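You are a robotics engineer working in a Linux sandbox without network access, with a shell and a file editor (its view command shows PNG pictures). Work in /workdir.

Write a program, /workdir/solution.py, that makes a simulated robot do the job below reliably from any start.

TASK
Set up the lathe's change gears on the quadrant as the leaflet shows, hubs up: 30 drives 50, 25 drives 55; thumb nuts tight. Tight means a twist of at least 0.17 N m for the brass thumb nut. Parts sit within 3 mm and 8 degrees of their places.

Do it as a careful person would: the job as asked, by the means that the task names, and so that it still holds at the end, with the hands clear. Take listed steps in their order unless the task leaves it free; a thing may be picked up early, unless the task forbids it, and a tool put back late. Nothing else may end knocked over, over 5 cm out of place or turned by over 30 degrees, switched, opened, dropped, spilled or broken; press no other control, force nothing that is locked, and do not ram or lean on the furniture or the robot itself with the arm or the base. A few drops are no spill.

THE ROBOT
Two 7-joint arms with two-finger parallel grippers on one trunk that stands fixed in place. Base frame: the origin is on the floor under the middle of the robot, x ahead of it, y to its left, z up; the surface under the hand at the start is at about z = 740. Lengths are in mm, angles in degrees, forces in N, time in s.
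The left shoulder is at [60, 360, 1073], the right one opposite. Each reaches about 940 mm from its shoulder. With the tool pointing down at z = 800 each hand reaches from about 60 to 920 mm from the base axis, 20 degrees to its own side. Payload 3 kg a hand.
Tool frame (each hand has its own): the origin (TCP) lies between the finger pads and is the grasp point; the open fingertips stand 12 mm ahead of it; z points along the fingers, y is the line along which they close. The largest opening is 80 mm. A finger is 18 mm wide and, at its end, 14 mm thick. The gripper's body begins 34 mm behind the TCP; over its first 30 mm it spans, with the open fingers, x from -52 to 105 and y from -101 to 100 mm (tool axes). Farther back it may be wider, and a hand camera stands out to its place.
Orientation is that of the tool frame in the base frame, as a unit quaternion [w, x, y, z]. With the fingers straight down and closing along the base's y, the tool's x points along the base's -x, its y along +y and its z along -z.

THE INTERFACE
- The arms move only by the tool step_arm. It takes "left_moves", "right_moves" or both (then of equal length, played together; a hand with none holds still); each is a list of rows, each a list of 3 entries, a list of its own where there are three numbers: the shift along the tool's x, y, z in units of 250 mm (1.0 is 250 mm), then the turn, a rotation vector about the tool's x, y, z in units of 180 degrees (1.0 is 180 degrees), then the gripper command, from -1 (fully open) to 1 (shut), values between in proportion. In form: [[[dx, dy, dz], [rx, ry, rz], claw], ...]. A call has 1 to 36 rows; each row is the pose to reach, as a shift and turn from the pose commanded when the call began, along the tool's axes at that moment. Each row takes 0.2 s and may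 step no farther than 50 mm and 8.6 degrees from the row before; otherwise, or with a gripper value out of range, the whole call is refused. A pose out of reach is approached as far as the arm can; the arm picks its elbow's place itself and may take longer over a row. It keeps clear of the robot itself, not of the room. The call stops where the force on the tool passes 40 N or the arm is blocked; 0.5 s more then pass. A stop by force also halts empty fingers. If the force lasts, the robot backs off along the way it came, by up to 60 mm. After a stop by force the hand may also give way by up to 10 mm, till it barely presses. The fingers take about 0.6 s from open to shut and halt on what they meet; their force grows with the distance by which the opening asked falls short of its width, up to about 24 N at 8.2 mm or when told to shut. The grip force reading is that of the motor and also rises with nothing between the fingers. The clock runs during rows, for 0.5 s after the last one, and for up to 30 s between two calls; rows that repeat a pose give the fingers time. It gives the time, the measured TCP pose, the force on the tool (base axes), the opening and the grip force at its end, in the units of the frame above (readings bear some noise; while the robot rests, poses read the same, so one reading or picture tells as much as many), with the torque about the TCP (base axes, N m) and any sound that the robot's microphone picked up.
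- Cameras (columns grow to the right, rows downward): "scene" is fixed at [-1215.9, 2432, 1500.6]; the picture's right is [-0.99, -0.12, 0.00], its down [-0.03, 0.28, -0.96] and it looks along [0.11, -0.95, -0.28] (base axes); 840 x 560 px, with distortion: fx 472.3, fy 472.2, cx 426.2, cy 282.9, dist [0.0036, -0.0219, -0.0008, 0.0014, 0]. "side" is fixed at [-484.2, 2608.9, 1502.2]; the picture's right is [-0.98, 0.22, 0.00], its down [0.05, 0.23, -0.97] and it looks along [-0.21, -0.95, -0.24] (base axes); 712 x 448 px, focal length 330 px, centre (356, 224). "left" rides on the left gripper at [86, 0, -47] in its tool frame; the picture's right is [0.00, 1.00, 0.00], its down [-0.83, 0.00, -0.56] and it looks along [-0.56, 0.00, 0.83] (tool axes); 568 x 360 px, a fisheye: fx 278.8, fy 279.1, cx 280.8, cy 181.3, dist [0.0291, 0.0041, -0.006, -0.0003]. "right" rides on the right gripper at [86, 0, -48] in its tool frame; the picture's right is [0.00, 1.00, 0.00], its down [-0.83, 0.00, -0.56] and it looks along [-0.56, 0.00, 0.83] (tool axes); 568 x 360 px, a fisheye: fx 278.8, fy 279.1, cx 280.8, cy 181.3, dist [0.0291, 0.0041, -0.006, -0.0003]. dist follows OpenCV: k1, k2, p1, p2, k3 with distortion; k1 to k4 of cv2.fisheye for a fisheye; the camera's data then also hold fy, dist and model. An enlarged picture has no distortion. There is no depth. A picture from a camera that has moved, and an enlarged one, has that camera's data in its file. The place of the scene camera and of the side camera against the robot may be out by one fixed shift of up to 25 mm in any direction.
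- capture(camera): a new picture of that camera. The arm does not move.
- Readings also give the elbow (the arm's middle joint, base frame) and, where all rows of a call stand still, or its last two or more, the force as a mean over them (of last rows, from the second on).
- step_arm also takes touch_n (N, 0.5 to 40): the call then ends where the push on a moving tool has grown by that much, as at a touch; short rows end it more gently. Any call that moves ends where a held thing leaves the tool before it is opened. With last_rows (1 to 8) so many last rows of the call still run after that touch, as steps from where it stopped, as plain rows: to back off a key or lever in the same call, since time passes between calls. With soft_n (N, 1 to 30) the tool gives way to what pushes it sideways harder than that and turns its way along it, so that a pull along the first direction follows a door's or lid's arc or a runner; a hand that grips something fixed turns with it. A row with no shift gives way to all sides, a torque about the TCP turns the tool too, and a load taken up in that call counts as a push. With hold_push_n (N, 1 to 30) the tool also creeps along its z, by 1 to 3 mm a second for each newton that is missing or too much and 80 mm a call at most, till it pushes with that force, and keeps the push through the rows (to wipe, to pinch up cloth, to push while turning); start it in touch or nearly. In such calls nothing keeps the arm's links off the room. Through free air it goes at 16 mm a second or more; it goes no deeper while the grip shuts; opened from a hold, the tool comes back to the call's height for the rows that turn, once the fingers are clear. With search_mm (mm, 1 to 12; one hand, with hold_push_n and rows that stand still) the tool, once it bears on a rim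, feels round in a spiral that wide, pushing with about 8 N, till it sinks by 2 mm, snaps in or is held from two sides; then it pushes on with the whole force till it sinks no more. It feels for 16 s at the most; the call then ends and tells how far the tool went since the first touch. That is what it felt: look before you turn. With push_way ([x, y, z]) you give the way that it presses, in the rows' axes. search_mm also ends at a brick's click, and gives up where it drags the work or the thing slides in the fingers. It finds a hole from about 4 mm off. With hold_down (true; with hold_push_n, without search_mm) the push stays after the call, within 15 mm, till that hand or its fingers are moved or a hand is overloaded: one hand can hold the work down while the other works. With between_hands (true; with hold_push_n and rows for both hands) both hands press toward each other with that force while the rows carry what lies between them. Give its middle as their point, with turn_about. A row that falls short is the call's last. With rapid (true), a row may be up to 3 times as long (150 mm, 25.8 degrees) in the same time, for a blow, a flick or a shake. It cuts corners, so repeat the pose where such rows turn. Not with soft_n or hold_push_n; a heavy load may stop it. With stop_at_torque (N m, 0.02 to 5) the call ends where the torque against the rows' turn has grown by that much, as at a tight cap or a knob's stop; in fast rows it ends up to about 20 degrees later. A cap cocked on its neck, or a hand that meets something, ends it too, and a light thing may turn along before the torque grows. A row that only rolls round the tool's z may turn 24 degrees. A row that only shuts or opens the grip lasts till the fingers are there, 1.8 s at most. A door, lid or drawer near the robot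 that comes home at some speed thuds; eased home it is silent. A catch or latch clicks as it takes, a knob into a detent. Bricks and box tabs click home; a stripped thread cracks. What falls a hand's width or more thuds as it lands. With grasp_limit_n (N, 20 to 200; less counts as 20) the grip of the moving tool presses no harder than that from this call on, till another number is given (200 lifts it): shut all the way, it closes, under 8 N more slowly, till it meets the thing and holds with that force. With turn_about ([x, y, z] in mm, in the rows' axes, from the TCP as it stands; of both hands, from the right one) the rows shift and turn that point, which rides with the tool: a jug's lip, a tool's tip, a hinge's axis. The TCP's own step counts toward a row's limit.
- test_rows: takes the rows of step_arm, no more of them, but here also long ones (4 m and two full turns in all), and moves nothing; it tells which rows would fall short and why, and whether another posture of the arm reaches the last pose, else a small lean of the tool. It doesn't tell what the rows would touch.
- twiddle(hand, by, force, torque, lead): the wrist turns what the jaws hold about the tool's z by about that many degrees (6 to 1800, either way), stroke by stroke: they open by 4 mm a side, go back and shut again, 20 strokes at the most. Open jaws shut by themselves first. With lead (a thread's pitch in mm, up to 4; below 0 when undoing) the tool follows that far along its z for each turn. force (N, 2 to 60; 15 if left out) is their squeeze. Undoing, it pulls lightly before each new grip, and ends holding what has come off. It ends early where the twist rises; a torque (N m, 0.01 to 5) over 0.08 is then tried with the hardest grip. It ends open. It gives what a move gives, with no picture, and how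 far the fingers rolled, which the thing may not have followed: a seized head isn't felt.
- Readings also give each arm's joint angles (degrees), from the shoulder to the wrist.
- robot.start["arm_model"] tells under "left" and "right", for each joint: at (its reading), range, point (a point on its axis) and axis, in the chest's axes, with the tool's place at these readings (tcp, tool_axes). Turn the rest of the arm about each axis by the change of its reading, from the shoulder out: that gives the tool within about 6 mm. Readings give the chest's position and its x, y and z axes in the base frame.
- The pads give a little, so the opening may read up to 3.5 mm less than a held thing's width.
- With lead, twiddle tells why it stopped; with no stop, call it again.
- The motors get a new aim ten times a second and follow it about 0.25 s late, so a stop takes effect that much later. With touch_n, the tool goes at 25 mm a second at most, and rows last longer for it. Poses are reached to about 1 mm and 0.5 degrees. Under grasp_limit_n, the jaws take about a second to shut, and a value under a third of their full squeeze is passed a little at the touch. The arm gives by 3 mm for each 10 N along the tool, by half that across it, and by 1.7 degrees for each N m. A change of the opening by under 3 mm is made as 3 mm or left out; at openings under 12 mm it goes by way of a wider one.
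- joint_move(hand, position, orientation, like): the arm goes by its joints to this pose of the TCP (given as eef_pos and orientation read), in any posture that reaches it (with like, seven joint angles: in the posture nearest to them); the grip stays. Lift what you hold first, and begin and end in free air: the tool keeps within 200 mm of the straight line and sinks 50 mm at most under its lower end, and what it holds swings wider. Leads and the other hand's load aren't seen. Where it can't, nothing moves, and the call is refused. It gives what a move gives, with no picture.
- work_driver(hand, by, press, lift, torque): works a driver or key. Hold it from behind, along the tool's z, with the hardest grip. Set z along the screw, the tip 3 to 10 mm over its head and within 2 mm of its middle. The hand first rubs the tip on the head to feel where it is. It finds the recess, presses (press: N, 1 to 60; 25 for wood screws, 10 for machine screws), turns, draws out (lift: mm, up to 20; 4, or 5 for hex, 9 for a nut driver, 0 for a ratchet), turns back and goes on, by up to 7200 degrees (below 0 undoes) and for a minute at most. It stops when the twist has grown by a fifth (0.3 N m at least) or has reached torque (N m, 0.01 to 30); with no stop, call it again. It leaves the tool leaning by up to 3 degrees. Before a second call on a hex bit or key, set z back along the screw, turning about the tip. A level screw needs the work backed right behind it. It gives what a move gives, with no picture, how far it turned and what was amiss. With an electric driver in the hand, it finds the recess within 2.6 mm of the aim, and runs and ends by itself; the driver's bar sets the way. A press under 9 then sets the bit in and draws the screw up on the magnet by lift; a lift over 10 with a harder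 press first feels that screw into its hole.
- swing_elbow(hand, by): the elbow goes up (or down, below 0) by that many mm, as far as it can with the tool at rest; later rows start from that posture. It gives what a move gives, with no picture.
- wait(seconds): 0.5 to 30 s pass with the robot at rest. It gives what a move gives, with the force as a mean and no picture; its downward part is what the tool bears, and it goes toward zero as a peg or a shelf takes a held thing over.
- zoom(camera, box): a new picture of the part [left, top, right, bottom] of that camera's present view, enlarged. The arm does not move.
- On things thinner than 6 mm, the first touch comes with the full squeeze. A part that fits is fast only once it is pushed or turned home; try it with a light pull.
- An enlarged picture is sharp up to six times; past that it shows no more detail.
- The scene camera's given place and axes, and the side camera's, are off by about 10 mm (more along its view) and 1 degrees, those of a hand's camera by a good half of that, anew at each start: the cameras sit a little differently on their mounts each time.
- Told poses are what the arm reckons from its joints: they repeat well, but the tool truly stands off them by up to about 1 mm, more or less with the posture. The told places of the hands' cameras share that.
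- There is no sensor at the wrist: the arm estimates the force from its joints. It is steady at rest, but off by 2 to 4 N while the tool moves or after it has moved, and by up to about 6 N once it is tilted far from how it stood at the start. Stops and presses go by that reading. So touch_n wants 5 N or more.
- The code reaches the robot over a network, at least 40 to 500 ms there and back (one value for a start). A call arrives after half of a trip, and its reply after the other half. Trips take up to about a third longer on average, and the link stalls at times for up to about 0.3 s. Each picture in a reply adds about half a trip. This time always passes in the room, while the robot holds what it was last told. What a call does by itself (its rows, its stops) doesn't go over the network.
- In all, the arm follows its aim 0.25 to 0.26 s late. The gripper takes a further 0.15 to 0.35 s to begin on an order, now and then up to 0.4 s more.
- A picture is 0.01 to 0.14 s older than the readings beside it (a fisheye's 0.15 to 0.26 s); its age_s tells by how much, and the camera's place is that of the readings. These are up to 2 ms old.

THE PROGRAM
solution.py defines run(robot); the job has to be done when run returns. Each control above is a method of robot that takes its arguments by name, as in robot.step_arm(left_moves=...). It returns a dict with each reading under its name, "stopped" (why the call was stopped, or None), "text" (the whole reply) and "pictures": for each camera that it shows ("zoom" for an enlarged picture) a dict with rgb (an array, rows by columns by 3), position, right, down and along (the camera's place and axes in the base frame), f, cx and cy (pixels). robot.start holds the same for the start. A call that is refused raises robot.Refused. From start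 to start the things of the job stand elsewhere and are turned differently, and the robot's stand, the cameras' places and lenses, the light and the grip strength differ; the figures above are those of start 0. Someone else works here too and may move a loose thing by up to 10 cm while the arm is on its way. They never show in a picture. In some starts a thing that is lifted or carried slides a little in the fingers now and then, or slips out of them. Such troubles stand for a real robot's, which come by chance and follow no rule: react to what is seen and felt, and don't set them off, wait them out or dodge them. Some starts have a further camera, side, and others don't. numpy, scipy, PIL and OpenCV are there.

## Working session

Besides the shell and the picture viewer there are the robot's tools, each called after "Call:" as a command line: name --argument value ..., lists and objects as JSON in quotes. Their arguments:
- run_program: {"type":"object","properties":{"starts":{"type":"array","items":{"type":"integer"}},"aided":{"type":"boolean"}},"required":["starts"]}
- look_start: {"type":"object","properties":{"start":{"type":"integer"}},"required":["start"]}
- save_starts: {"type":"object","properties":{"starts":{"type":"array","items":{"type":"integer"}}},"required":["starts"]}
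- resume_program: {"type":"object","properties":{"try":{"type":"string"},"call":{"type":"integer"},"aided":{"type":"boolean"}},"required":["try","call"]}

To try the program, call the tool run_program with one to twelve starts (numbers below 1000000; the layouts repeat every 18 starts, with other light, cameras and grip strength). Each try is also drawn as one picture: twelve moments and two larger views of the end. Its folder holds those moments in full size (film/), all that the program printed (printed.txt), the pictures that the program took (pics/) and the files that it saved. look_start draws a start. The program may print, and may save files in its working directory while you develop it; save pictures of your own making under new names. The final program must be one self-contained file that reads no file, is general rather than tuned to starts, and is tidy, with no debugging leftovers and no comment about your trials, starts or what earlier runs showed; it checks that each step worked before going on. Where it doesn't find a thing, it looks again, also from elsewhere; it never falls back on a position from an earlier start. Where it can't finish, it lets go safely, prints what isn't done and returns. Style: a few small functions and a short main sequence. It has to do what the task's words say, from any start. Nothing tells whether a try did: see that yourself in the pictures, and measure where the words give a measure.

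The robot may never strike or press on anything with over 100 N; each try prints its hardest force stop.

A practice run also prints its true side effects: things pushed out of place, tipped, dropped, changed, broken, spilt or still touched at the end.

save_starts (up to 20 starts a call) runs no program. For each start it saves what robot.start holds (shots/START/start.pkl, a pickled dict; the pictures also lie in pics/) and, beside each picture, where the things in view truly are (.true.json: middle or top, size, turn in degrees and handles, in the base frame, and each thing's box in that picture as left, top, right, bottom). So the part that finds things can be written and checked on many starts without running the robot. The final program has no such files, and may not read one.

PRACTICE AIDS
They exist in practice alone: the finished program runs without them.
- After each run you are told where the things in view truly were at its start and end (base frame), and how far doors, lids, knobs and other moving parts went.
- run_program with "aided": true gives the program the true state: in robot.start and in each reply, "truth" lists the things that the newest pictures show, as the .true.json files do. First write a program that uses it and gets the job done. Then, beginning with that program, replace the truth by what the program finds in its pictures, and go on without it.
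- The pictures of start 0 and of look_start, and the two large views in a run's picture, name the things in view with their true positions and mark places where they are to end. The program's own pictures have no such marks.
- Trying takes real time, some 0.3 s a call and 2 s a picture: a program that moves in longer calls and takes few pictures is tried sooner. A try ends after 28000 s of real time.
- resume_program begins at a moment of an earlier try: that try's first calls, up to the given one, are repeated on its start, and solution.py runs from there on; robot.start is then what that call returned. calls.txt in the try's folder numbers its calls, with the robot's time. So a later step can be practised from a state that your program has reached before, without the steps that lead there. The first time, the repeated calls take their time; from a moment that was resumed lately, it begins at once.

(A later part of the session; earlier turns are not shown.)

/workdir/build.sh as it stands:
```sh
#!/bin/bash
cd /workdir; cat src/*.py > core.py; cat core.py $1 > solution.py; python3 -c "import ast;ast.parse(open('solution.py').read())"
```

```bash
cd /workdir && cat src/c_hand.py src/d_bench.py
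```

```text
# ---------------------------------------------------------------- the hands

TIP, PAD = 12.4, 9.0
CAMERA = np.array([86.0, 0.0, -47.3])
CRUISE_Z = 866.0
UPPER_ARM, FOREARM = 326.0, 393.0
# A shelf runs along the wall beside the right shoulder, so that elbow stays low and ahead.
STEEPEST_UPPER_ARM = {"left": 105.0, "right": 72.0}
PARKING = {"left": (450.0, 380.0, 1000.0), "right": (750.0, -370.0, 875.0)}


class Hand(Body):
    """One arm with its gripper and camera, and the quadrant as this arm reckons it."""

    def __init__(self, robot, name):
        self.robot, self.name = robot, name
        self.side = 1 if name == "left" else -1
        self.shoulder = np.add(robot.start["chest position"], robot.start["arm_model"][name]["point"][0])
        self.read(robot.start)
        self.lens = robot.start["pictures"][name]
        self.camera_axes = self.axes.T @ self.told_axes(self.lens)
        self.camera_place = CAMERA @ self.camera_axes
        self.camera_turn = np.eye(3)
        self.opening = 80.0
        self.quadrant = None
        self.held = None

    @staticmethod
    def told_axes(raw):
        return np.stack([raw["right"], raw["down"], raw["along"]], 1)

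    def read(self, reply):
        w, x, y, z = reply[self.name + "_orientation"]
        self.axes = Rotation.from_quat([x, y, z, w]).as_matrix()
        self.origin = np.array(reply[self.name + "_eef_pos"])
        self.width = reply[self.name + "_gripper_width"]
        wound = heading(self.origin - self.shoulder) + self.side * reply[self.name + "_joint angles"][6]
        self.yaw = wound + (heading(self.axes[:, 1]) - 90 - wound + 180) % 360 - 180
        self.pitch = np.degrees(np.arctan2(self.axes[2, 0], -self.axes[2, 2]))
        return reply

    def play(self, poses, **options):
        """Runs through the poses and tells whether it was stopped on the way."""
        rows = [[list(self.local(position) / 250), list(Rotation.from_matrix(self.axes.T @ axes).as_rotvec() / np.pi),
                 1 - self.opening / 40] for position, axes in poses]
        stopped = self.read(self.robot.step_arm(**{self.name + "_moves": rows}, **options))["stopped"]
        if self.held and (self.width < 12 or "left the tool" in (stopped or "")):
            kind, self.held = self.held.kind, None
            raise Lost(f"the {kind.name} is not between the fingers", self.origin)
        return bool(stopped)

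    def move(self, position, yaw=None, pitch=None, within=3.0):
        """Goes smoothly through free air."""
        goal = np.r_[position, self.yaw if yaw is None else yaw, self.pitch if pitch is None else pitch]
        for _ in range(3):
            start = np.r_[self.origin, self.yaw, self.pitch]
            way = goal - start
            count = int(1.5 * max(np.linalg.norm(way[:3]) / (25 if self.held else 45), np.linalg.norm(way[3:]) / 8)) + 2
            times = np.r_[np.arange(1, count + 1) / count, 1]
            path = start + (times ** 2 * (3 - 2 * times))[:, None] * way
            for leg in np.array_split(path, count // 36 + 1):
                if self.play([(pose[:3], attitude(*pose[3:])) for pose in leg]):
                    raise Setback(f"the {self.name} hand met something on its way")
            if np.linalg.norm(self.origin - position) < within:
                return
        raise Setback(f"the {self.name} hand fell short of its aim")

    def feel_to(self, position, axes, speed=20.0, touch=11.0):
        """Goes straight and slowly till it is there or is held up; gives the distance that is left."""
        count = min(35, int(np.linalg.norm(position - self.origin) / (0.2 * speed)) + 1)
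        path = [*np.linspace(self.origin, position, count + 1)[1:], position]
        self.play([(point, axes) for point in path], touch_n=touch)
        return np.linalg.norm(self.origin - position)

    def rise(self):
        """Backs out along the fingers till the hand is above the studs."""
        if self.origin[2] < CRUISE_Z - 3:
            self.move(self.place([0, 0, (CRUISE_Z - self.origin[2]) / self.axes[2, 2]]))

    def travel(self, position, yaw, pitch, within=80.0):
        self.rise()
        self.move(position, yaw, pitch, within)

    def park(self):
        if np.linalg.norm(self.origin - PARKING[self.name]) > 10:
            self.travel(np.array(PARKING[self.name]), 0, 0)

    def set_jaws(self, opening):
        self.opening = opening
        self.play([(self.origin, self.axes)] * 4)

    def twist(self, by, torque, **options):
        """Turns what is between the jaws clockwise, and tells whether the twist rose to that torque."""
        stopped = self.read(self.robot.twiddle(hand=self.name, by=by, torque=torque, **options))["stopped"]
        return "torque asked for" in (stopped or "")

    def reaches(self, position, yaw, pitch, spare=8.0):
        """Whether the arm is long enough, its elbow stays low enough and its wrist can roll that far."""
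        tool = attitude(yaw, pitch)[:, 2]
        flange = position - 207 * tool - self.shoulder
        wrist = flange - 88 * unit(flange - (flange @ tool) * tool)
        span = np.linalg.norm(wrist)
        if not 250 < span < UPPER_ARM + FOREARM - spare:
            return False
        bend = np.arccos((UPPER_ARM ** 2 + span ** 2 - FOREARM ** 2) / (2 * UPPER_ARM * span))
        steepness = np.degrees(bend + np.arcsin(wrist[2] / span))
        return steepness < STEEPEST_UPPER_ARM[self.name] and -150 < self.side * (yaw - heading(flange)) < 95

    def picture(self, raw, told=None):
        told = self.told_axes(raw) if told is None else told
        return Picture(raw, self.origin + told @ self.camera_place, told @ self.camera_turn)

    def look(self):
        return self.picture(self.robot.capture(camera=self.name)["pictures"][self.name])

    def zoom(self, point, radius):
        """An enlarged picture of the ball of that radius about the point."""
        view = self.picture(self.lens, self.axes @ self.camera_axes)
        size = np.array(view.image.shape[1::-1])
        rim = view.project(point + radius * spokes(unit(point - view.origin), 12))
        low, high = rim.min(0), rim.max(0)
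        grow = np.maximum(0, 45 - (high - low) / 2)
        box = [int(v) for v in (*np.clip(low - grow, 0, size - 30), *np.clip(high + grow, 30, size))]
        return self.picture(self.robot.zoom(camera=self.name, box=box)["pictures"]["zoom"])

    def view(self, point, distance, yaw, pitch, slant):
        """Goes where the camera sees the point at that slant from straight down, or as near as it reaches."""
        ray = turn([0, 0, yaw]) @ turn([0, -slant, 0]) @ -UP
        place = point - distance * ray - attitude(yaw, pitch) @ CAMERA
        place[2] = max(place[2], CRUISE_Z)
        ways = [unit((place - self.shoulder) * [1, 1, 0]) * step for step in sorted(range(-300, 300, 5), key=abs)]
        self.travel(next((place + way for way in ways if self.reaches(place + way, yaw, pitch, 20)), place), yaw, pitch)


def locate_quadrant(hand):
    """Looks over the bench, from more places if need be, till the quadrant is seen."""
    for place in [(520, 150, 1030), (600, 280, 1000), (560, 0, 1000), (400, 200, 1000)]:
        hand.travel(np.array(place), 0, 0)
        for spot in blue_spots(hand.look()):
            guess = Quadrant(spot - ARM_Z * UP, np.eye(3))
            picture = hand.zoom(guess.origin, 140)
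            guess, _ = fit_quadrant(picture, guess, 40, range(-180, 180, 3))
            guess, share = fit_quadrant(picture, guess.levelled(), 20)
            if share > 0.6:
                return guess.levelled()
    raise Setback("the quadrant is not to be seen")


def calibrate(hand, guess):
    """Finds the camera's true mount and the quadrant's place from views of it all round."""
    toward = heading(guess.origin - hand.shoulder)
    views = []
    for swing, pitch, slant in [(0, 0, 25), (-55, 0, 25), (-25, -22, 45), (20, 18, 12), (55, 0, 25), (0, -10, 35)]:
        hand.view(guess.origin, 215, toward + swing, pitch, slant)
        picture = hand.zoom(guess.origin + 10 * UP, 105)
        seen, share = fit_quadrant(picture, guess, 30)
        if share > 0.5:
            normals = find_edges(picture, *seen.outline(picture), 0.5)
            views.append((hand.origin, picture.axes @ hand.camera_turn.T, normals @ picture.axes))
    if len(views) < 4:
        raise Setback(f"the {hand.name} camera saw too little of the quadrant")

    def quadrant(values):
        return guess.moved([*values[6:9], 0, 0, values[9]])

    def misfit(values):
        points = quadrant(values).outline(picture)[0]
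        return np.concatenate([((points - tool - told @ values[:3]) @ told @ turn(values[3:6]) * normals).sum(1)
                               for tool, told, normals in views])

    values = least_squares(misfit, np.r_[hand.camera_place, np.zeros(7)]).x
    values = least_squares(misfit, values, loss="cauchy", f_scale=0.2).x
    hand.camera_place, hand.camera_turn = values[:3], turn(values[3:6])
    hand.quadrant = replace(quadrant(values), bare=False)


# ---------------------------------------------------------------- what lies on the bench

def rim_points(part):
    """Points round a part's upper rims, and round its foot."""
    kind, out = part.kind, spokes(UP, 24)
    return part.place(np.vstack([kind.radius * out, kind.outer * out - kind.wall * UP, kind.outer * out - kind.height * UP]))


def sheet(xs, ys, z):
    x, y = np.meshgrid(xs, ys)
    return np.c_[x.ravel(), y.ravel(), np.full(x.size, z)]


def fixture_points():
    """Points on the board's rim, the pegs, the quadrant's plate and arm, and the leaflet, in the quadrant's frame."""
    along, over = np.arange(*BOARD_Y, 6), np.arange(*BOARD_X, 6)
    plate = [np.linspace(-half, half, int(half / 3)) for half in PLATE]
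    points = [sheet(BOARD_X, along, BOARD_Z), sheet(over, BOARD_Y, BOARD_Z), sheet(*plate, 0.0),
              sheet(np.linspace(-22, 22, 6), np.linspace(-70, 62, 16), ARM_Z)]
    points += [peg + 4 * spokes(UP, 6) for peg in PEGS]
    points += [sheet(LEAFLET_X + LEAFLET_LEAN * rise, along[::2], rise - 24) for rise in range(0, 200, 12)]
    return np.vstack(points)


class Bench:
    """The two hands, the loose parts that they have seen, and the parts on the studs (in the quadrant's frame)."""

    def __init__(self, robot):
        self.hands = [Hand(robot, "left"), Hand(robot, "right")]
        self.busy = self.hands[0]
        self.loose = []
        self.stacks = {stud: [] for stud in STUDS}
        self.cloth = np.zeros((0, 3))

    @property
    def quadrant(self):
        return self.hands[0].quadrant

    def make_way_for(self, hand):
        for other in self.hands:
            if other is not hand:
                other.park()
        self.busy = hand

    def seat(self, stud):
        """The height over the quadrant's plate at which the next part on that stud will rest."""
        return COLLAR_Z + sum(part.kind.height for part in self.stacks[stud])

    def obstacles(self, near, without=None):
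        """Points on all that the gripper has to keep clear of there, but for one loose part."""
        points = [fixture_points()]
        for stud in STUDS:
            points += [[*STUDS[stud], z] + 6 * spokes(UP, 8) for z in np.linspace(COLLAR_Z, STUD_Z, 8)]
            points += [rim_points(part) for part in self.stacks[stud]]
        points = np.vstack([self.quadrant.place(np.vstack(points)), self.cloth,
                            *(rim_points(part) for part in self.loose if part is not without)])
        return points[np.linalg.norm((points - near)[:, :2], axis=1) < 170]

    def scan(self, hand, centre, swing=0.0, slant=10.0, least=3.0):
        """Looks down on the bench round that place, and notes the parts that lie there."""
        self.make_way_for(hand)
        hand.opening = 80.0
        hand.view(np.r_[centre[:2], BENCH_Z], 330, swing, 25 - slant, slant)
        picture = hand.look()
        grid = ground_grid(centre, (130, 250), BENCH_Z + 20, 1.5)
        self.cloth = np.vstack([self.cloth, grid[::6, ::6][cloth(picture, grid)[::6, ::6]] * [1, 1, 0] + CLOTH_Z * UP])
        fixed = [hand.quadrant.stud(stud, z) for stud in STUDS for z in np.linspace(COLLAR_Z, STUD_Z, 6)]
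        fixed += [hand.quadrant.place([x, y + k * 12, 0]) for x, y in LABELS for k in range(-2, 3)]
        for spot in bores(picture, grid, least)[:30]:
            known = np.array(fixed + [part.origin for part in self.loose])
            aside = np.linalg.norm(np.cross(known - spot, unit(spot - picture.origin)), axis=1)
            if aside.min() > 16 and hand.quadrant.local(spot)[0] < LEAFLET_X + 15:
                self.note(identify(hand.zoom(spot, 50), spot))

    def note(self, part):
        """Takes a part into the list, in place of any that it must be or that it has replaced."""
        if part:
            self.loose = [other for other in self.loose if np.linalg.norm(other.origin - part.origin) > 18
                          and not (part.kind.teeth and other.kind == part.kind)] + [part]

    def forget(self, parts):
        self.loose = [part for part in self.loose if part not in parts]

    def survey(self, wanted=None, **how):
        """Scans the whole bench, or only till a part of the wanted kind is known."""
        for hand in self.hands:
            for x in (0, -220):
                if not self.known(wanted):
                    self.scan(hand, self.quadrant.place([x, 190 * hand.side, 0]), **how)

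    def known(self, kind):
        return [part for part in self.loose if part.kind == kind]

    def seek(self, kind):
        """The loose parts of that kind; where none is known, it looks again, and then from other sides."""
        for how in [{}, {"swing": 35, "slant": 25, "least": 1.8}, {"swing": -35, "slant": 25, "least": 1.8}]:
            self.survey(kind, **how)
        if not self.known(kind):
            raise Setback(f"no {kind.name} is to be seen")
        return self.known(kind)

    def free_spot(self):
        """The clearest place on the mat before the board; both hands reach there."""
        spots = sheet(np.arange(-260, -200, 15) + self.quadrant.origin[0], np.arange(-90, 91, 15), BENCH_Z)
        others = self.obstacles(spots.mean(0))
        others = np.vstack([others, *(rim_points(part) for part in self.loose)])
        return spots[np.linalg.norm((spots[:, None] - others)[..., :2], axis=-1).min(1).argmax()]


# ---------------------------------------------------------------- planning a hold

JAW_ROOM = 13.0
PAD_GIVE = 1.2
LEAST_CLEARANCE = 1.0


def clearance(points, position, axes, opening):
    """How far the points stay from the gripper while it comes in along its fingers."""
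    x, y, z = ((points - position) @ axes).T
    y, jaw = np.abs(y), opening / 2
    blocks = [(-PAD, PAD, jaw, jaw + 14, TIP), (-11, 11, jaw, jaw + 26, -7), (-22, 22, 0, 103, -34),
              (-52, 0, 0, 17, -45), (70, 114, 0, 14, -49), (0, 114, 0, 14, -60)]
    return min(np.max([x0 - x, x - x1, y0 - y, y - y1, z - end], axis=0).min(initial=99) for x0, x1, y0, y1, end in blocks)


def grasp_point(part, axes):
    """Where the TCP goes so that the pads take the part's wall and their tips stay off what is under it."""
    lean = np.radians(angle_between(-axes[:, 2], part.axis))
    depth = part.kind.grip
    if part.kind == WASHER and part.foot[2] > BENCH_Z + 13:
        depth += 1.2
    return part.origin + part.axis * (TIP * np.cos(lean) + PAD * np.sin(lean) - depth)


def plan_pick(bench, hand, part, stud):
    """The best (merit, yaw, pitch) for this hand to take the part with, or None."""
    points = bench.obstacles(part.origin, part)
    toward = heading(part.origin - hand.shoulder)
    axis = part.axis if angle_between(part.axis, UP) > 7 else UP
    plans = []
    for yaw in range(-120, 121, 4):
        level = attitude(yaw)
        slope = np.degrees(np.arctan2(-axis @ level[:, 0], axis[2]))
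        if abs(axis @ level[:, 1]) > 0.05:
            continue
        for lean in sorted(range(-45, 46, 3), key=abs):
            pitch = slope + lean
            axes = attitude(yaw, pitch)
            position = grasp_point(part, axes)
            if -22 < pitch < 30 and hand.reaches(position, yaw, pitch):
                room = clearance(points, position, axes, 2 * part.kind.radius + JAW_ROOM)
                if room > LEAST_CLEARANCE:
                    direct = lean == 0 and hand.reaches(hand.quadrant.stud(stud), toward, 0)
                    plans.append((min(room, 8) + 8 * direct - 0.2 * abs(lean) - 0.02 * abs(yaw - toward), yaw, pitch))
                    break
    return max(plans, default=None)


def upright_pitch(held):
    """The tool's pitch at which a part held like that stands upright."""
    return np.degrees(np.arctan2(held.axis[0], -held.axis[2]))


def plan_place(bench, hand, foot):
    """The yaw and pitch with which the hand best stands what it holds upright on that foot, or None."""
    held = hand.held
    points = bench.obstacles(foot)
    pitch = upright_pitch(held)
    toward = heading(foot - hand.shoulder)
    plans = []
    for yaw in range(-100, 101, 4):
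        axes = attitude(yaw, pitch)
        position = foot - axes @ held.foot
        if hand.reaches(position, yaw, pitch):
            room = clearance(points, position, axes, 2 * held.kind.radius + JAW_ROOM)
            if room > LEAST_CLEARANCE:
                plans.append((min(room, 4) - 0.02 * abs(yaw) - 0.005 * abs(yaw - toward), yaw, pitch))
    return max(plans)[1:] if plans else None
```

```bash
cd /workdir && cat src/e_job.py && cat dev/log.py && cat sum.py
```

```text
# ---------------------------------------------------------------- taking and putting down

def sight_part(hand, part):
    """The part as the camera now sees it, near where it was."""
    picture = hand.zoom(part.origin, part.kind.outer + 12)
    seen, _ = find_part(picture, leanings(picture, part.origin, part.kind), 10)
    if not seen or seen.kind != part.kind:
        raise Lost(f"the {part.kind.name} is no longer where it lay", part.origin)
    return seen


def straddle(hand, part, yaw, pitch):
    """Brings the open fingers down beside the part's wall."""
    axes = attitude(yaw, pitch)
    position = grasp_point(part, axes)
    hand.opening = 2 * part.kind.radius + JAW_ROOM
    hand.travel(position + axes[:, 2] * max(CRUISE_Z - position[2], 30) / axes[2, 2], yaw, pitch, 3)
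    hand.move(position - 24 * axes[:, 2], yaw, pitch)
    if hand.feel_to(position, axes) > 2.5 and hand.feel_to(position, axes) > 2.5:
        raise Lost(f"the fingers met something beside the {part.kind.name}", part.origin)


def pick(bench, parts, stud):
    """Takes the handiest of these parts, with the hand that suits it best, and gives that hand."""
    kind = parts[0].kind
    options = [(plan_pick(bench, hand, part, stud), hand, part) for part in parts for hand in bench.hands]
    options = [option for option in options if option[0]]
    if not options:
        bench.forget(parts)
        raise Setback(f"no hand gets at the {kind.name}")
    (_, yaw, pitch), hand, part = max(options, key=lambda option: option[0])
    bench.make_way_for(hand)
    bench.forget([part])
    hand.opening = 2 * kind.radius + JAW_ROOM
    hand.view(part.origin, 165, yaw, pitch, 33 - pitch)
    part = sight_part(hand, part)
    _, yaw, pitch = plan_pick(bench, hand, part, stud) or (0, yaw, pitch)
    straddle(hand, part, yaw, pitch)
    hand.held = hand.adopt(part)
    hand.set_jaws(0.0)
    if abs(hand.width + PAD_GIVE - 2 * kind.radius) > 2.5:
        let_go(hand)
        raise Lost(f"the fingers did not close on the {kind.name}'s wall", part.origin)
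    hand.rise()
    return hand


def check_hold(hand):
    """Sees how the part now sits between the fingers."""
    kind = hand.held.kind
    held = hand.carry(hand.held)
    picture = hand.zoom(held.origin, kind.outer + 7)
    sight = unit(held.origin - picture.origin)
    guesses = [replace(held, origin=held.origin + depth * sight, axes=turn(lean * hand.axes[:, 1]) @ held.axes)
               for depth in (0, -4, 4) for lean in (0, -5, 5, -10, 10, -15, 15)]
    seen, _ = find_part(picture, guesses, 8)
    if not seen or seen.kind != kind:
        raise Setback(f"the {kind.name} is not to be seen in the hand")
    hand.held = hand.adopt(seen)


def bring_over(hand, foot, height, yaw, pitch):
    """Holds the part with its foot that high over the given place."""
    hand.move(foot + height * UP - attitude(yaw, pitch) @ hand.held.foot, yaw, pitch)


def let_go(hand):
    kind, hand.held = hand.held.kind, None
    hand.set_jaws(2 * kind.radius + JAW_ROOM)
    hand.rise()


def set_aside(bench, hand):
    """Stands the held part on the mat, where either hand can take it squarely."""
    spot = bench.free_spot()
    yaw, pitch = plan_place(bench, hand, spot) or (0, 0)
    bring_over(hand, spot, CRUISE_Z - BENCH_Z - 15, yaw, 0)
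    bring_over(hand, spot, 15, yaw, pitch)
    axes = attitude(yaw, pitch)
    hand.feel_to(spot - UP - axes @ hand.held.foot, axes, speed=10, touch=7)
    bench.note(hand.carry(hand.held))
    let_go(hand)


# ---------------------------------------------------------------- the work at the studs

def mesh_turn(bench, hand, stud, axes, miss):
    """The least turn that brings the held gear's teeth over the gaps of its mate, or that part of a pitch beside."""
    if hand.held.kind not in MESHES_WITH:
        return 0.0
    mate_kind, mate_stud = MESHES_WITH[hand.held.kind]
    mate = hand.quadrant.carry(next(part for part in bench.stacks[mate_stud] if part.kind == mate_kind))
    line = heading(hand.quadrant.stud(stud) - hand.quadrant.stud(mate_stud))
    teeth = hand.held.kind.teeth
    mate_phase = (heading(mate.axes[:, 0]) - line) * mate_kind.teeth / 360
    own_phase = (heading(axes @ hand.held.axes[:, 0]) - line - 180) * teeth / 360
    return ((miss - mate_phase - own_phase) % 1 - 0.5) * 360 / teeth


def sight_quadrant(hand):
    """The quadrant as the camera sees it from here, which takes out this posture's error."""
    picture = hand.zoom(hand.quadrant.place([-25, 0, 10]), 90)
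    seen, share = fit(picture, hand.quadrant, (1, 1, 0.5, 0.01, 0.01, 0.2), (2, 1.2, 0.7, 0.5))
    return seen if share > 0.4 else hand.quadrant


def lower_onto(bench, hand, stud, yaw):
    """Lowers the held part over the stud down to its seat; a nut, to the start of the thread."""
    kind = hand.held.kind
    for miss in (0, 1 / 3, -1 / 3):
        bring_over(hand, hand.quadrant.stud(stud), 20, yaw, 0)
        quadrant = sight_quadrant(hand)
        check_hold(hand)
        pitch = upright_pitch(hand.held)
        meshed = yaw + mesh_turn(bench, hand, stud, attitude(yaw, pitch), miss)
        axes = attitude(meshed, pitch)
        bring_over(hand, quadrant.stud(stud), 4, meshed, pitch)
        above = hand.origin
        seat = quadrant.stud(stud, STUD_Z - 6 if kind == NUT else bench.seat(stud)) - axes @ hand.held.foot
        if any(hand.feel_to(seat, axes, speed=8 if kind == NUT else 20) < 3.5 for _ in range(2)):
            return
        hand.move(above)
    raise Setback(f"the {kind.name} does not go down the {stud} stud")


def wring(hand, stud):
    """Turns the shut jaws slowly till they slip on the nut's knurl, which twists it as hard as they can."""
    hand.move(hand.quadrant.stud(stud, STUD_Z + TIP - NUT.grip + 1), 45, 0)
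    hand.set_jaws(0.0)
    for _ in range(6):
        hand.play([(hand.origin, hand.axes @ turn([0, 0, angle])) for angle in np.linspace(0, 13, 36)])
    hand.set_jaws(2 * NUT.radius + JAW_ROOM)


def tighten(hand, stud):
    """Runs the nut between the jaws down its thread and turns it tight; tells whether that twist was felt."""
    hand.held, hand.opening = None, 2 * NUT.radius + JAW_ROOM
    for _ in range(3):
        if not any(hand.twist(1100, SNUG, lead=NUT_LEAD) for _ in range(4)):
            raise Lost(f"the {NUT.name} does not run down the {stud} stud", hand.origin)
        if hand.twist(60, HARD):
            return True
        wring(hand, stud)
        if any(hand.twist(by, TIGHT) for by in (40, 50, 60)):
            return True
    return False


def inspect(bench, hand, kind, stud):
    """The part of that kind that is seen on the stud, on top of its stack or caught above it; or None."""
    expected = hand.quadrant.stud(stud, bench.seat(stud) + kind.height)
    guesses = [Part(expected + rise * UP, np.eye(3), kind) for rise in range(0, 14, 2)]
    for yaw in (0, 40 * hand.side):
        hand.view(expected, 165, yaw, 0, 35)
        picture = hand.zoom(expected + 4 * UP, kind.outer + 14)
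        part, _ = fit_part(picture, guesses, (0.3, 0.3, 2, 0.5, 0.5, 1))
        if part and part.kind == kind:
            steel = picture.colours(hand.quadrant.stud(stud)[None, None], 3).sum()
            if kind != WASHER or face_colour(picture, part).sum() < 0.7 * steel:
                return part
    return None


def put_on(bench, parts, stud):
    """Takes one of these parts to the stud; one that can't be stood upright there is set aside for a better hold."""
    kind = parts[0].kind
    hand = pick(bench, parts, stud)
    check_hold(hand)
    plan = plan_place(bench, hand, hand.quadrant.stud(stud, bench.seat(stud)))
    if not plan or abs(plan[1]) > (3 if kind == NUT else 15):
        raise Setback(f"the {kind.name} needs a better hold")
    lower_onto(bench, hand, stud, plan[0])
    if kind != NUT:
        let_go(hand)


def recover(bench, trouble):
    """Frees the busy hand, and looks round for a part that has gone astray."""
    print(f"Trying again: {trouble}.")
    hand = bench.busy
    try:
        hand.rise()
        if hand.held:
            set_aside(bench, hand)
    except Lost as loss:
        trouble = loss
    if isinstance(trouble, Lost):
        bench.scan(hand, trouble.place)


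def mount(bench, kind, stud):
    """Does one step of the leaflet, trying again where something goes wrong."""
    on_stud = None
    for _ in range(7):
        try:
            if on_stud and kind == NUT:
                straddle(bench.busy, on_stud, 0, 0)
            else:
                put_on(bench, [on_stud] if on_stud else bench.seek(kind), stud)
            tight = kind == NUT and tighten(bench.busy, stud)
        except Setback as trouble:
            tight = False
            recover(bench, trouble)
        on_stud = inspect(bench, bench.busy, kind, stud)
        if on_stud and abs(bench.busy.quadrant.local(on_stud.foot)[2] - bench.seat(stud) - 0.5) < 2.5:
            bench.stacks[stud].append(bench.busy.quadrant.adopt(on_stud))
            if kind == NUT and not tight:
                print(f"Not sure: the nut on the {stud} stud is down, but its twist was not felt.")
            return
    raise Setback(f"the {kind.name} could not be set on the {stud} stud")


def prepare(bench):
    left, right = bench.hands
    right.move(np.array([680.0, -200.0, 900.0]), 0, 0)
    bench.make_way_for(left)
    calibrate(left, locate_quadrant(left))
    bench.make_way_for(right)
    calibrate(right, replace(left.quadrant, bare=True))
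    bench.survey()


def work(bench):
    try:
        for kind, stud in STEPS[sum(map(len, bench.stacks.values())):]:
            mount(bench, kind, stud)
    except Setback as trouble:
        print(trouble)
    bench.make_way_for(None)


def run(robot):
    bench = Bench(robot)
    prepare(bench)
    work(bench)


import pickle, time, copy, functools
np.set_printoptions(suppress=True,precision=2,linewidth=220)
_G=globals(); _S={'n':0,'robot':None,'pics':0,'t':0}
def _p(*a): print(f"[{_S['n']} {_S['t']:.0f}s]",*a,flush=True)
def _pk(p,tag,extra=None):
    q=copy.copy(p); q.image=p.image.astype(np.uint8); _S['pics']+=1
    pickle.dump((q.__dict__,extra),open(f"p{_S['n']:03d}_{tag}.pkl",'wb'))
def _pp(x): return None if x is None else f"{x.kind.name} {x.origin} ax {x.axis} ph {heading(x.axes[:,0]):.1f}"
def _wrap(name,after,owner=None):
    f=getattr(owner,name) if owner else _G[name]
    @functools.wraps(f)
    def g(*a,**k):
        r=f(*a,**k); after(r,*a,**k); return r
    if owner: setattr(owner,name,g)
    else: _G[name]=g
class _R:
    def __init__(s,r): s._r=r; s.start=r.start; s.Refused=r.Refused
    def __getattr__(s,n):
        f=getattr(s._r,n)
        def g(**k):
            o=f(**k); _S['n']+=1; _S['t']=o.get('time_s',_S['t']); _S['o']=o
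            x=[l for l in o['text'].split('\n') if 'heard' in l or 'leant' in l or 'reach' in l]
            if o.get('stopped') or x or n=='twiddle':
                h='left' if 'left_moves' in k or k.get('hand')=='left' else 'right'
                _p('   *',n,h,o[h+'_eef_pos'],o[h+'_ft_force'],o[h+'_gripper_width'],(o.get('stopped') or '')[:90],x,*([k,o.get('fingers rolled')] if n=='twiddle' else []))
            return o
        return g
_wrap('calibrate',lambda r,h,g:_p('cal',h.name,h.quadrant.origin,round(heading(h.quadrant.axes[:,0]),2)))
_last={}
def _fp(r,p,gs,reach=None):
    _last['share']=r[1]; _last['pic']=p; _last['g']=gs
    if not _last.get('ident'):
        _pk(p,'fit',([(g.origin,g.axes) for g in gs],gs[0].kind.name,reach,r[0] and (r[0].origin,r[0].axes))); _p('  fit',_pp(r[0]),round(r[1],2))
_wrap('fit_part',_fp)
_id=identify
def identify(p,spot):
    _last['ident']=True; r=_id(p,spot); _last['ident']=False
    if r is None: _pk(p,'noid',spot)
    _p('  id',spot,_pp(r)); return r
_wrap('pick',lambda h,*a:_p('picked',h.name,'yaw',round(h.yaw),'pitch',round(h.pitch),'w',h.width,_pp(h.held)))
_wrap('check_hold',lambda r,h:_p('hold',_pp(h.held),'w',h.width))
_wrap('plan_place',lambda r,*a:_p('plan_place',r))
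_wrap('wring',lambda r,h,s:_p('wring',h.origin))
_wrap('sight_quadrant',lambda r,h:_p('sight',r.origin-h.quadrant.origin,round(heading(r.axes[:,0])-heading(h.quadrant.axes[:,0]),2)))
_wrap('feel_to',lambda r,h,pos,*a,**k:_p('feel',round(r,1),pos,'off',h.origin-pos,'F',_S['o'][h.name+'_ft_force']),Hand)
_wrap('inspect',lambda r,b,h,k,s:_p('INSPECT',s,k.name,r and h.quadrant.adopt(r).foot-[*STUDS[s],b.seat(s)]))
_mount=mount
def mount(bench,kind,stud):
    hs=[{k:v for k,v in h.__dict__.items() if k not in('robot','quadrant','held')} for h in bench.hands]
    P=lambda x:(x.origin,x.axes,x.kind.name)
    pickle.dump((hs,[(h.quadrant.origin,h.quadrant.axes) for h in bench.hands],[P(x) for x in bench.loose],{k:[P(x) for x in v] for k,v in bench.stacks.items()},bench.cloth),open(f"state{_S['n']:03d}.pkl",'wb'))
    _p('== STEP',kind.name,stud)
    return _mount(bench,kind,stud)
def _restore(robot,blob):
    import base64,zlib
    hs,qs,loose,stacks,cl=pickle.loads(zlib.decompress(base64.b64decode(blob)))
    K={k.name:k for k in (*GEARS.values(),SPACER,WASHER,NUT)}; P=lambda t:Part(t[0],t[1],K[t[2]])
    b=Bench.__new__(Bench); b.hands=[]
    for d,q in zip(hs,qs):
        h=Hand.__new__(Hand); h.__dict__.update(d); h.robot=robot; h.held=None; h.quadrant=Quadrant(*q,False); b.hands.append(h)
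    b.busy=b.hands[0]; b.loose=[P(t) for t in loose]; b.stacks={k:[P(t) for t in v] for k,v in stacks.items()}; b.cloth=cl
    return b
_run=run
def run(robot):
    _run(_R(robot)); _p('END cpu',round(time.process_time()))
import sys,glob,re
for d in sorted(glob.glob(f'runs/{sys.argv[1]}_start*'),key=lambda s:int(s.split('start')[1])):
    L=open(d+'/printed.txt').read().split('\n'); n=int(d.split('start')[1]); print('##',d,'L%d'%(n%18)); step=''; tw=[]; ins=[]; pk=[]; sg=[]
    for i,l in enumerate(L):
        m=re.match(r'\[(\d+) (\d+)s\] *(.*)',l); b=m.group(3) if m else l
        if m: call=m.group(1)
        if b.startswith('== STEP'): step=b[8:]
        elif not m and l.strip(): print('  !',call,step,'->',l[:200])
        elif 'twiddle' in b:
            t=re.search(r"'torque': ([\d.]+).*?} ?([-\d.]+)",b); ok='torque asked' in b
            tw.append(f"{t.group(1)[1:]}{'+' if ok else '-'}{int(float(t.group(2)))}")
            st=re.search(r'\] [\d.]+ (.*?) \[',b).group(1)
            if st.strip() and not ok or '[]' not in b: print('  *',call,b[:260])
        elif b.startswith('INSPECT') and 'None' not in b:
            ins.append(re.search(r'([-\d.e]+) *\]',b).group(1))
            if 'nut' in b: tw.append('|')
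        elif b.startswith('picked'): w=b.split(); pk.append(f"{w[1][0]}{w[3]}"+(f"/{w[5]}" if abs(int(w[5]))>1 else ''))
        elif b.startswith('sight'):
            v=[float(x) for x in re.findall(r'-?\d+\.\d*',b)]
            if max(map(abs,v[:2]))>0.8: sg.append((call,v))
        elif b.startswith('*') and ('changed by as much' not in b or '[]' not in b): print('  *',call,b[:260])
        elif b.startswith('feel') and float(b.split()[1])>(3.4 if 'nut' in step else 2): print('  f',call,step,b[:120])
        elif b.startswith('wring'): tw.append('W')
        elif b.startswith('END'): print('  END',m.group(1),m.group(2)+'s',b)
    print('  picks',' '.join(pk)); print('  rise',' '.join(ins)); print('  twist',' '.join(tw))
    if sg: print('  sight',sg)
```

```bash
cd /workdir && ls runs | tail -30 && tail -60 solution.py && ls runs/027* && cat runs/027*/printed.txt | head -80
```

```text
011_start4
012_start3
013_start21
013_start23
013_start30
013_start31
013_start35
014_start2
015_start2
016_start0
016_start1
017_start2
018_start1
019_start1
020_start1
021_start1
022_start1
022_start3
022_start5
022_start6
023_start6
024_start6
025_start6
026_start0
026_start2
026_start4
026_start7
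026_start8
026_start9
027_start8
def run(robot):
    o=robot.capture(camera='left')
    for q in o['truth']:
        if 'nut' in q['name']: print(q)
calls.txt
film
film.png
pics
printed.txt
solution.py
{'name': 'brass thumb nut', 'centre': [704.0, 55.0, 856.0], 'size': [24.0, 24.0, 12.0], 'yaw': 76.0, 'tilt': 179, 'foot_top_z': [849.0, 862.0]}
{'name': 'brass thumb nut', 'centre': [683.0, 101.0, 825.0], 'size': [24.0, 24.0, 12.0], 'yaw': -69.0, 'tilt': 0, 'foot_top_z': [819.0, 831.0]}
{'name': 'brass thumb nut', 'centre': [543.0, 56.0, 755.0], 'size': [24.0, 24.0, 12.0], 'yaw': 40.0, 'tilt': 0, 'foot_top_z': [749.0, 761.0]}
```

```bash
cd /workdir && python3 sum.py 026 | cut -c1-260 && cat dev/util.py && cat dev/v5.py
```

```text
## runs/026_start0 L0
  ! 134 25 tooth gear middle -> Trying again: the 25 tooth gear needs a better hold.
  ! 155 25 tooth gear middle -> Trying again: the 25 tooth gear is not to be seen in the hand.
  ! 202 washer spindle -> Trying again: the washer is no longer where it lay.
  END 356 1275s END cpu 67
  picks l-8 l0 l-4 l-12/-3 r20 l-40 l-40 r12 l-16 l-19 l-8 l-40 l-36 l-76
  rise 0.82 1. 0.63 0.47 0.74 0.42 0.98 0.9 0.9 1.32 0.79 1.1
  twist .1-1100 .1-930 .1+86 .27-60 W .18+22 | .1-1100 .1-930 .1+86 .27-60 W .18-40 .18+18 | .1-1100 .1-930 .1+86 .27-60 W .18+1 |
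## runs/026_start2 L2
  * 184 * step_arm left [635.7, 139.8, 862.3] [0.6, 1.9, -2.9] 0.0 stopped in row 7 (left hand): the held thing left the tool; the commanded pose is now the  []
  ! 184 washer middle -> Trying again: the washer is not between the fingers.
  END 320 1170s END cpu 60
  picks l-4 l-8 l-4 l-8 l-60 r12 l-16 l-20 l-8 l-40 l-24 r20
  rise 0.53 0.87 0.3 0.23 0.66 1.04 0.75 0.67 0.92 1.34 0.89 1.06
  twist .1-1100 .1-930 .1+125 .27-60 W .18+2 | .1-1100 .1-930 .1+111 .27-60 W .18+21 | .1-980 .1-900 .1+261 .27-60 W .18+1 |
## runs/026_start4 L4
  ! 112 spacer spindle -> Trying again: the spacer is not between the fingers.
  END 320 1236s END cpu 61
  picks l-12 l-28 l-12 l-16 r40 r4 l-32 r44 r40 r28 r20 l-60
  rise 0.59 0.63 0.82 0.78 0.7 0.25 0.74 1.05 0.86 1.34 0.8 0.99
  twist .1-990 .1-900 .1+261 .27-60 W .18+12 | .1-990 .1-900 .1+261 .27-60 W .18+11 | .1-1100 .1-940 .1+111 .27-60 W .18+2 |
## runs/026_start7 L7
  ! 108 spacer spindle -> Trying again: the spacer is no longer where it lay.
  END 317 1322s END cpu 62
  picks l-12 l-12 l0 l0 l-40 r16 r44 l-16 l-12 r20 l-28 l-88
  rise 0.71 0.6 0.89 0.68 0.53 0.34 1.38 1.07 1.02 1. 1.36 1.5
  twist .1-970 .1-900 .1+261 .27-60 W .18+11 | .1-960 .1-900 .1+262 .27-60 W .18+2 | .1-960 .1-900 .1+301 .27-60 W .18+2 |
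  sight [('65', [-0.86, 0.02, -0.21, -0.01]), ('82', [1.01, 0.01, -0.05, -0.01]), ('215', [0.87, 0.17, -0.12, 0.05]), ('295', [1.18, -0.22, -0.1, -0.38])]
## runs/026_start8 L8
  * 248 * step_arm right [541.7, 113.2, 843.7] [-1.3, 0.6, -1.0] 0.0 stopped in row 6 (right hand): the held thing left the tool; the commanded pose is now the []
  ! 248 thumb nut middle -> Trying again: the thumb nut is not between the fingers.
  * 275 * twiddle left [704.0, 55.0, 837.9] [0.3, 2.4, -0.2] 22.5 the force on the tool passed its limit at 40 N (the readings are from after the stop); the [] {'hand': 'left', 'by': 1100, 'torque': 0.1, 'lead': 1.25} 540.0
  ! 275 thumb nut middle -> Trying again: the thumb nut does not run down the middle stud.
  ! 285 thumb nut middle -> Not sure: the nut on the middle stud is down, but its twist was not felt.
  END 317 1238s END cpu 67
  picks l-8 l0 l0 l-20 r20 r8 r44 l-16 l-12 r20 l-16 r92
  rise 0.76 0.21 0.52 1.04 0.28 0.2 0.94 0.8 1.08 1.11 1.54 0.71
  twist .1-970 .1-900 .1+260 .27-60 W .18+22 | .1-1100 .1-940 .1-900 .1-540 | .1-990 .1-900 .1+261 .27-60 W .18+2 |
## runs/026_start9 L9
  END 305 1156s END cpu 55
  picks l0 l-48 l-8 l-12 r28/-6 r12 l-16 l-12 l-36 l-36 l-28 r32
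  rise 1.03 0.72 0.85 0.69 0.48 0.82 0.94 0.68 0.88 1.33 1.18 1.09
  twist .1-960 .1-900 .1+301 .27-60 W .18+12 | .1-960 .1-900 .1+261 .27-60 W .18+2 | .1-990 .1-900 .1+261 .27-60 W .18+11 |
import sys,pickle,glob,time,json
sys.path.insert(0,'/workdir')
from core import *
np.set_printoptions(suppress=True,precision=2,linewidth=220)
def unpack(d):
    p=Picture.__new__(Picture); p.__dict__.update(d); p.image=p.image.astype(np.float32); return p
def tile(ims,out,cols=4,size=400,labels=None):
    h=int(size*ims[0].shape[0]/ims[0].shape[1])
    ims=[cv2.resize(np.clip(i,0,255).astype(np.uint8),(size,h),interpolation=cv2.INTER_AREA if i.shape[1]>size else cv2.INTER_CUBIC) for i in ims]
    ims=[i if i.ndim==3 else np.dstack([i]*3) for i in ims]
    if labels:
        for i,l in zip(ims,labels):
            for k,t in enumerate(str(l).split('\n')): cv2.putText(i,t,(3,14+14*k),0,0.42,(255,255,0),1,cv2.LINE_AA)
    while len(ims)%cols: ims.append(np.zeros_like(ims[0]))
    cv2.imwrite('/workdir/my/'+out,np.vstack([np.hstack(ims[i:i+cols]) for i in range(0,len(ims),cols)])[...,::-1])
def draw(p,pts,col=(255,0,0),im=None,r=1):
    im=p.image.astype(np.uint8).copy() if im is None else im
    for u in p.project(pts):
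        if np.all(np.abs(u)<5000): cv2.circle(im,(int(u[0]*16),int(u[1]*16)),16*r,col,-1,cv2.LINE_AA,4)
    return im
from util import *
import os
ims=[];lab=[]
for a in sys.argv[1:]:
    r,n=a.split(':')
    f=glob.glob(f'/workdir/runs/{r}/p{int(n):03d}_*.pkl')
    if f:
        d,e=pickle.load(open(f[0],'rb')); im=d['image']
    else: im=cv2.imread(glob.glob(f'/workdir/runs/{r}/pics/{int(n):03d}_*.png')[0])[...,::-1]
    h,w=im.shape[:2]; s=max(h,w); o=np.zeros((s,s,3),np.uint8); o[:h,:w]=im
    ims.append(o); lab.append(a)
tile(ims,'a.png',min(4,len(ims)),480,lab)
```

```bash
cd /workdir && cp -r src src_v1 && cat dev/v7.py && ./build.sh && cd dev && python3 v7.py 2>&1 | tail -50
```

```text
from util import *
import re
A=[]
for d in glob.glob('/workdir/runs/02[26]_start*'):
    c=None
    for l in open(d+'/printed.txt'):
        if 'STEP' in l: stud=l.split()[-1]; c=None
        if '] sight' in l:
            v=[float(x) for x in re.findall(r'-?\d+\.\d*',l)]; s=np.array(STUDS[stud]); c=np.array(v[:2])+np.radians(v[3])*np.array([-s[1],s[0]])
        elif '] feel' in l and c is not None:
            o=[float(x) for x in re.findall(r'-?\d+\.\d*',l.split('off')[1])]; A.append([*c,*o[:2],*o[3:5]]); c=None
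A=np.array(A); print(len(A),A.mean(0),A.std(0))
for k in (0,1): print(np.polyfit(A[:,k],A[:,2+k],1),np.polyfit(A[:,k],A[:,4+k],1))
K={k.name:k for k in (*GEARS.values(),SPACER,WASHER,NUT)}
R={}
for f in glob.glob('/workdir/runs/02[26]_start*/p*_fit.pkl'):
    d,e=pickle.load(open(f,'rb'))
    if e[3] is None: continue
    p=unpack(d); part=Part(*e[3],K[e[1]]); c=face_colour(p,part); m=np.median(p.image.sum(-1))
    ctx='table' if part.origin[2]<775 else 'stud' if part.origin[2]<840 else 'hand'
    R.setdefault((e[1][-6:],ctx),[]).append((c.sum()/m,(c[0]-5)/c[2],c[:2].max()))
for k,v in sorted(R.items()): v=np.array(v); print(k,len(v),'rel',np.percentile(v[:,0],[0,10,90,100]),'warm',np.percentile(v[:,1],[0,10,90,100]),'max',v[:,2].max().round())
d,e=pickle.load(open('/workdir/runs/026_start0/p155_fit.pkl','rb')); p=unpack(d)
for g in e[0]:
    f,s=fit(p,Part(*g,GEARS[25]),(3,3,6,8,8,1),(1.2,.8,.5,.3,.2)); print(s,[round(read_teeth(p,replace(f,kind=k))[1],2) for k in GEARS.values()])
122 [ 0.04 -0.06  0.17  0.   -0.44  0.08] [0.29 0.2  0.28 0.24 1.72 1.32]
[-0.11  0.18] [ 0.62 -0.47]
[-0.12 -0.  ] [-0.41  0.05]
('h gear', 'hand') 83 rel [0.89 0.97 1.28 1.63] warm [0.74 0.78 1.04 1.14] max 110.0
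('h gear', 'stud') 40 rel [1.19 1.25 1.37 1.4 ] warm [0.75 0.8  1.06 1.12] max 136.0
('h gear', 'table') 43 rel [1.04 1.14 1.53 2.54] warm [0.76 0.8  1.05 1.1 ] max 237.0
('mb nut', 'hand') 62 rel [0.94 1.06 1.71 1.98] warm [1.95 2.26 3.2  3.54] max 138.0
('mb nut', 'stud') 30 rel [0.98 1.   1.07 1.18] warm [2.51 2.63 3.71 3.86] max 156.0
('mb nut', 'table') 33 rel [0.91 0.95 2.48 3.17] warm [0.94 1.94 3.49 4.01] max 255.0
('spacer', 'hand') 40 rel [1.02 1.05 1.27 1.41] warm [1.97 2.09 2.79 2.98] max 108.0
('spacer', 'stud') 20 rel [0.8  0.82 1.09 1.12] warm [1.84 2.11 2.84 2.98] max 125.0
('spacer', 'table') 21 rel [0.74 0.76 0.97 1.17] warm [2.08 2.31 2.99 3.02] max 131.0
('washer', 'hand') 61 rel [0.25 0.32 0.62 0.74] warm [0.51 0.58 0.94 0.98] max 36.0
('washer', 'stud') 32 rel [0.31 0.32 0.35 1.22] warm [0.52 0.56 0.91 1.08] max 140.0
('washer', 'table') 32 rel [0.28 0.29 0.48 0.69] warm [0.58 0.62 0.91 0.92] max 49.0
0.9177215189873418 [np.float32(0.11), np.float32(0.04), np.float32(0.07), np.float32(0.04), np.float32(0.05)]
0.9177215189873418 [np.float32(0.11), np.float32(0.04), np.float32(0.06), np.float32(0.04), np.float32(0.05)]
0.9177215189873418 [np.float32(0.11), np.float32(0.04), np.float32(0.07), np.float32(0.04), np.float32(0.05)]
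0.9177215189873418 [np.float32(0.11), np.float32(0.04), np.float32(0.07), np.float32(0.04), np.float32(0.05)]
```

```bash
cd /workdir && cd dev && ls ../runs/026_start8/pics | sed -n '1,400p' | tr '\n' ' ' | cut -c1-2500; python3 v5.py 026_start8:251 026_start8:252 026_start8:253 026_start8:254 2>&1 | tail -3; grep -n -E "^\[(24[5-9]|25[0-9]|26[0-9]) " ../runs/026_start8/printed.txt | cut -c1-200
```

```text
000_left.json 000_left.png 000_right.json 000_right.png 000_scene.json 000_scene.png 000_side.json 000_side.png 005_left.json 005_left.png 006_zoom.json 006_zoom.png 008_zoom.json 008_zoom.png 011_zoom.json 011_zoom.png 013_zoom.json 013_zoom.png 016_zoom.json 016_zoom.png 018_zoom.json 018_zoom.png 021_zoom.json 021_zoom.png 025_zoom.json 025_zoom.png 027_zoom.json 027_zoom.png 030_zoom.json 030_zoom.png 032_zoom.json 032_zoom.png 035_zoom.json 035_zoom.png 037_zoom.json 037_zoom.png 041_left.json 041_left.png 042_zoom.json 042_zoom.png 043_zoom.json 043_zoom.png 045_zoom.json 045_zoom.png 046_zoom.json 046_zoom.png 047_zoom.json 047_zoom.png 049_zoom.json 049_zoom.png 050_zoom.json 050_zoom.png 053_left.json 053_left.png 054_zoom.json 054_zoom.png 055_zoom.json 055_zoom.png 059_right.json 059_right.png 060_zoom.json 060_zoom.png 061_zoom.json 061_zoom.png 063_zoom.json 063_zoom.png 064_zoom.json 064_zoom.png 067_right.json 067_right.png 068_zoom.json 068_zoom.png 072_zoom.json 072_zoom.png 080_zoom.json 080_zoom.png 082_zoom.json 082_zoom.png 083_zoom.json 083_zoom.png 090_zoom.json 090_zoom.png 093_zoom.json 093_zoom.png 100_zoom.json 100_zoom.png 103_zoom.json 103_zoom.png 104_zoom.json 104_zoom.png 111_zoom.json 111_zoom.png 113_zoom.json 113_zoom.png 120_zoom.json 120_zoom.png 123_zoom.json 123_zoom.png 124_zoom.json 124_zoom.png 131_zoom.json 131_zoom.png 133_zoom.json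 133_zoom.png 140_zoom.json 140_zoom.png 142_zoom.json 142_zoom.png 143_zoom.json 143_zoom.png 150_zoom.json 150_zoom.png 153_zoom.json 153_zoom.png 160_zoom.json 160_zoom.png 162_zoom.json 162_zoom.png 164_zoom.json 164_zoom.png 170_zoom.json 170_zoom.png 173_zoom.json 173_zoom.png 179_zoom.json 179_zoom.png 182_zoom.json 182_zoom.png 183_zoom.json 183_zoom.png 189_zoom.json 189_zoom.png 191_zoom.json 191_zoom.png 198_zoom.json 198_zoom.png 200_zoom.json 200_zoom.png 201_zoom.json 201_zoom.png 208_zoom.json 208_zoom.png 211_zoom.json 211_zoom.png 218_zoom.json 218_zoom.png 220_zoom.json 220_zoom.png 221_zoom.json 221_zoom.png 228_zoom.json 228_zoom.png 230_zoom.json 230_zoom.png 236_zoom.json 236_zoom.png 239_zoom.json 239_zoom.png 240_zoom.json 240_zoom.png 246_zoom.json 246_zoom.png 249_zoom.json 249_zoom.png 256_zoom.json 256_zoom.png 258_zoom.json 258_zoom.png 259_zoom.json 259_zoom.png 283_zoom.json 283_zoom.png 285_zoom.json 285_zoom.png 293_right.json 293_right.png 294_zoom.json 294_zoom.png 295_zoom.json 295_zoom.png 297_zoom.json 297_zoom.png 300_zoom.json 300_zoom.png 303_zo
    else: im=cv2.imread(glob.glob(f'/workdir/runs/{r}/pics/{int(n):03d}_*.png')[0])[...,::-1]
                        ~~~~~~~~~~~~~~~~~~~~~~~~~~~~~~~~~~~~~~~~~~~~~~~~~~~~~~~^^^
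IndexError: list index out of range
155:[246 664s] feel 0.4 [542.16 113.05 763.29] off [0.04 0.35 0.11] F [-1.0, -0.5, -0.5]
156:[248 667s]    * step_arm right [541.7, 113.2, 843.7] [-1.3, 0.6, -1.0] 0.0 stopped in row 6 (right hand): the held thing left the tool; the commanded pose is now the []
158:[252 673s]   id [504.7 110.7 760. ] thumb nut [505.28 111.28 756.49] ax [0.11 0.02 0.99] ph -0.1
159:[253 673s]   id [579.7 250.2 760. ] None
160:[255 680s]   fit None 0.0
161:[257 683s]   fit None 0.0
162:[257 683s] INSPECT middle thumb nut None
163:[260 691s]   fit thumb nut [505.08 110.72 752.87] ax [-0.   -0.01  1.  ] ph 0.0 0.86
164:[263 697s] feel 0.5 [505.08 110.7  755.33] off [-0.18  0.2   0.47] F [-0.4, 0.5, 1.1]
165:[265 702s] picked left yaw -16 pitch 0 w 22.7 thumb nut [-0.23 -0.14  2.93] ax [-0. -0. -1.] ph 164.1
166:[266 702s]   fit thumb nut [505.54 110.27 862.25] ax [-0.   -0.01  1.  ] ph 0.0 0.94
167:[266 702s] hold thumb nut [-1.05 -0.25  3.55] ax [-0.   -0.01 -1.  ] ph 164.1 w 22.7
168:[266 702s] plan_place (0, np.float64(-0.04557731513349833))
169:[268 706s] sight [ 0.42 -0.06  0.27] -0.2
170:[269 706s]   fit thumb nut [704.47  54.57 861.94] ax [-0.   -0.01  1.  ] ph 15.8 0.92
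171:[269 706s] hold thumb nut [-1.07 -0.25  3.57] ax [-0.   -0.01 -1.  ] ph 164.1 w 22.7
```

```bash
cd /workdir && python3 - <<'P'
import cv2,numpy as np,glob
ims=[cv2.imread(f) for f in ['runs/026_start8/pics/041_left.png','runs/026_start8/pics/049_left.png' if glob.glob('runs/026_start8/pics/049_left.png') else 'runs/026_start8/pics/053_left.png','runs/026_start8/pics/059_right.png','runs/026_start8/pics/067_right.png']]
cv2.imwrite('my/a.png',np.vstack([np.hstack(ims[:2]),np.hstack(ims[2:])]))
P
```

```text
(no output)
```

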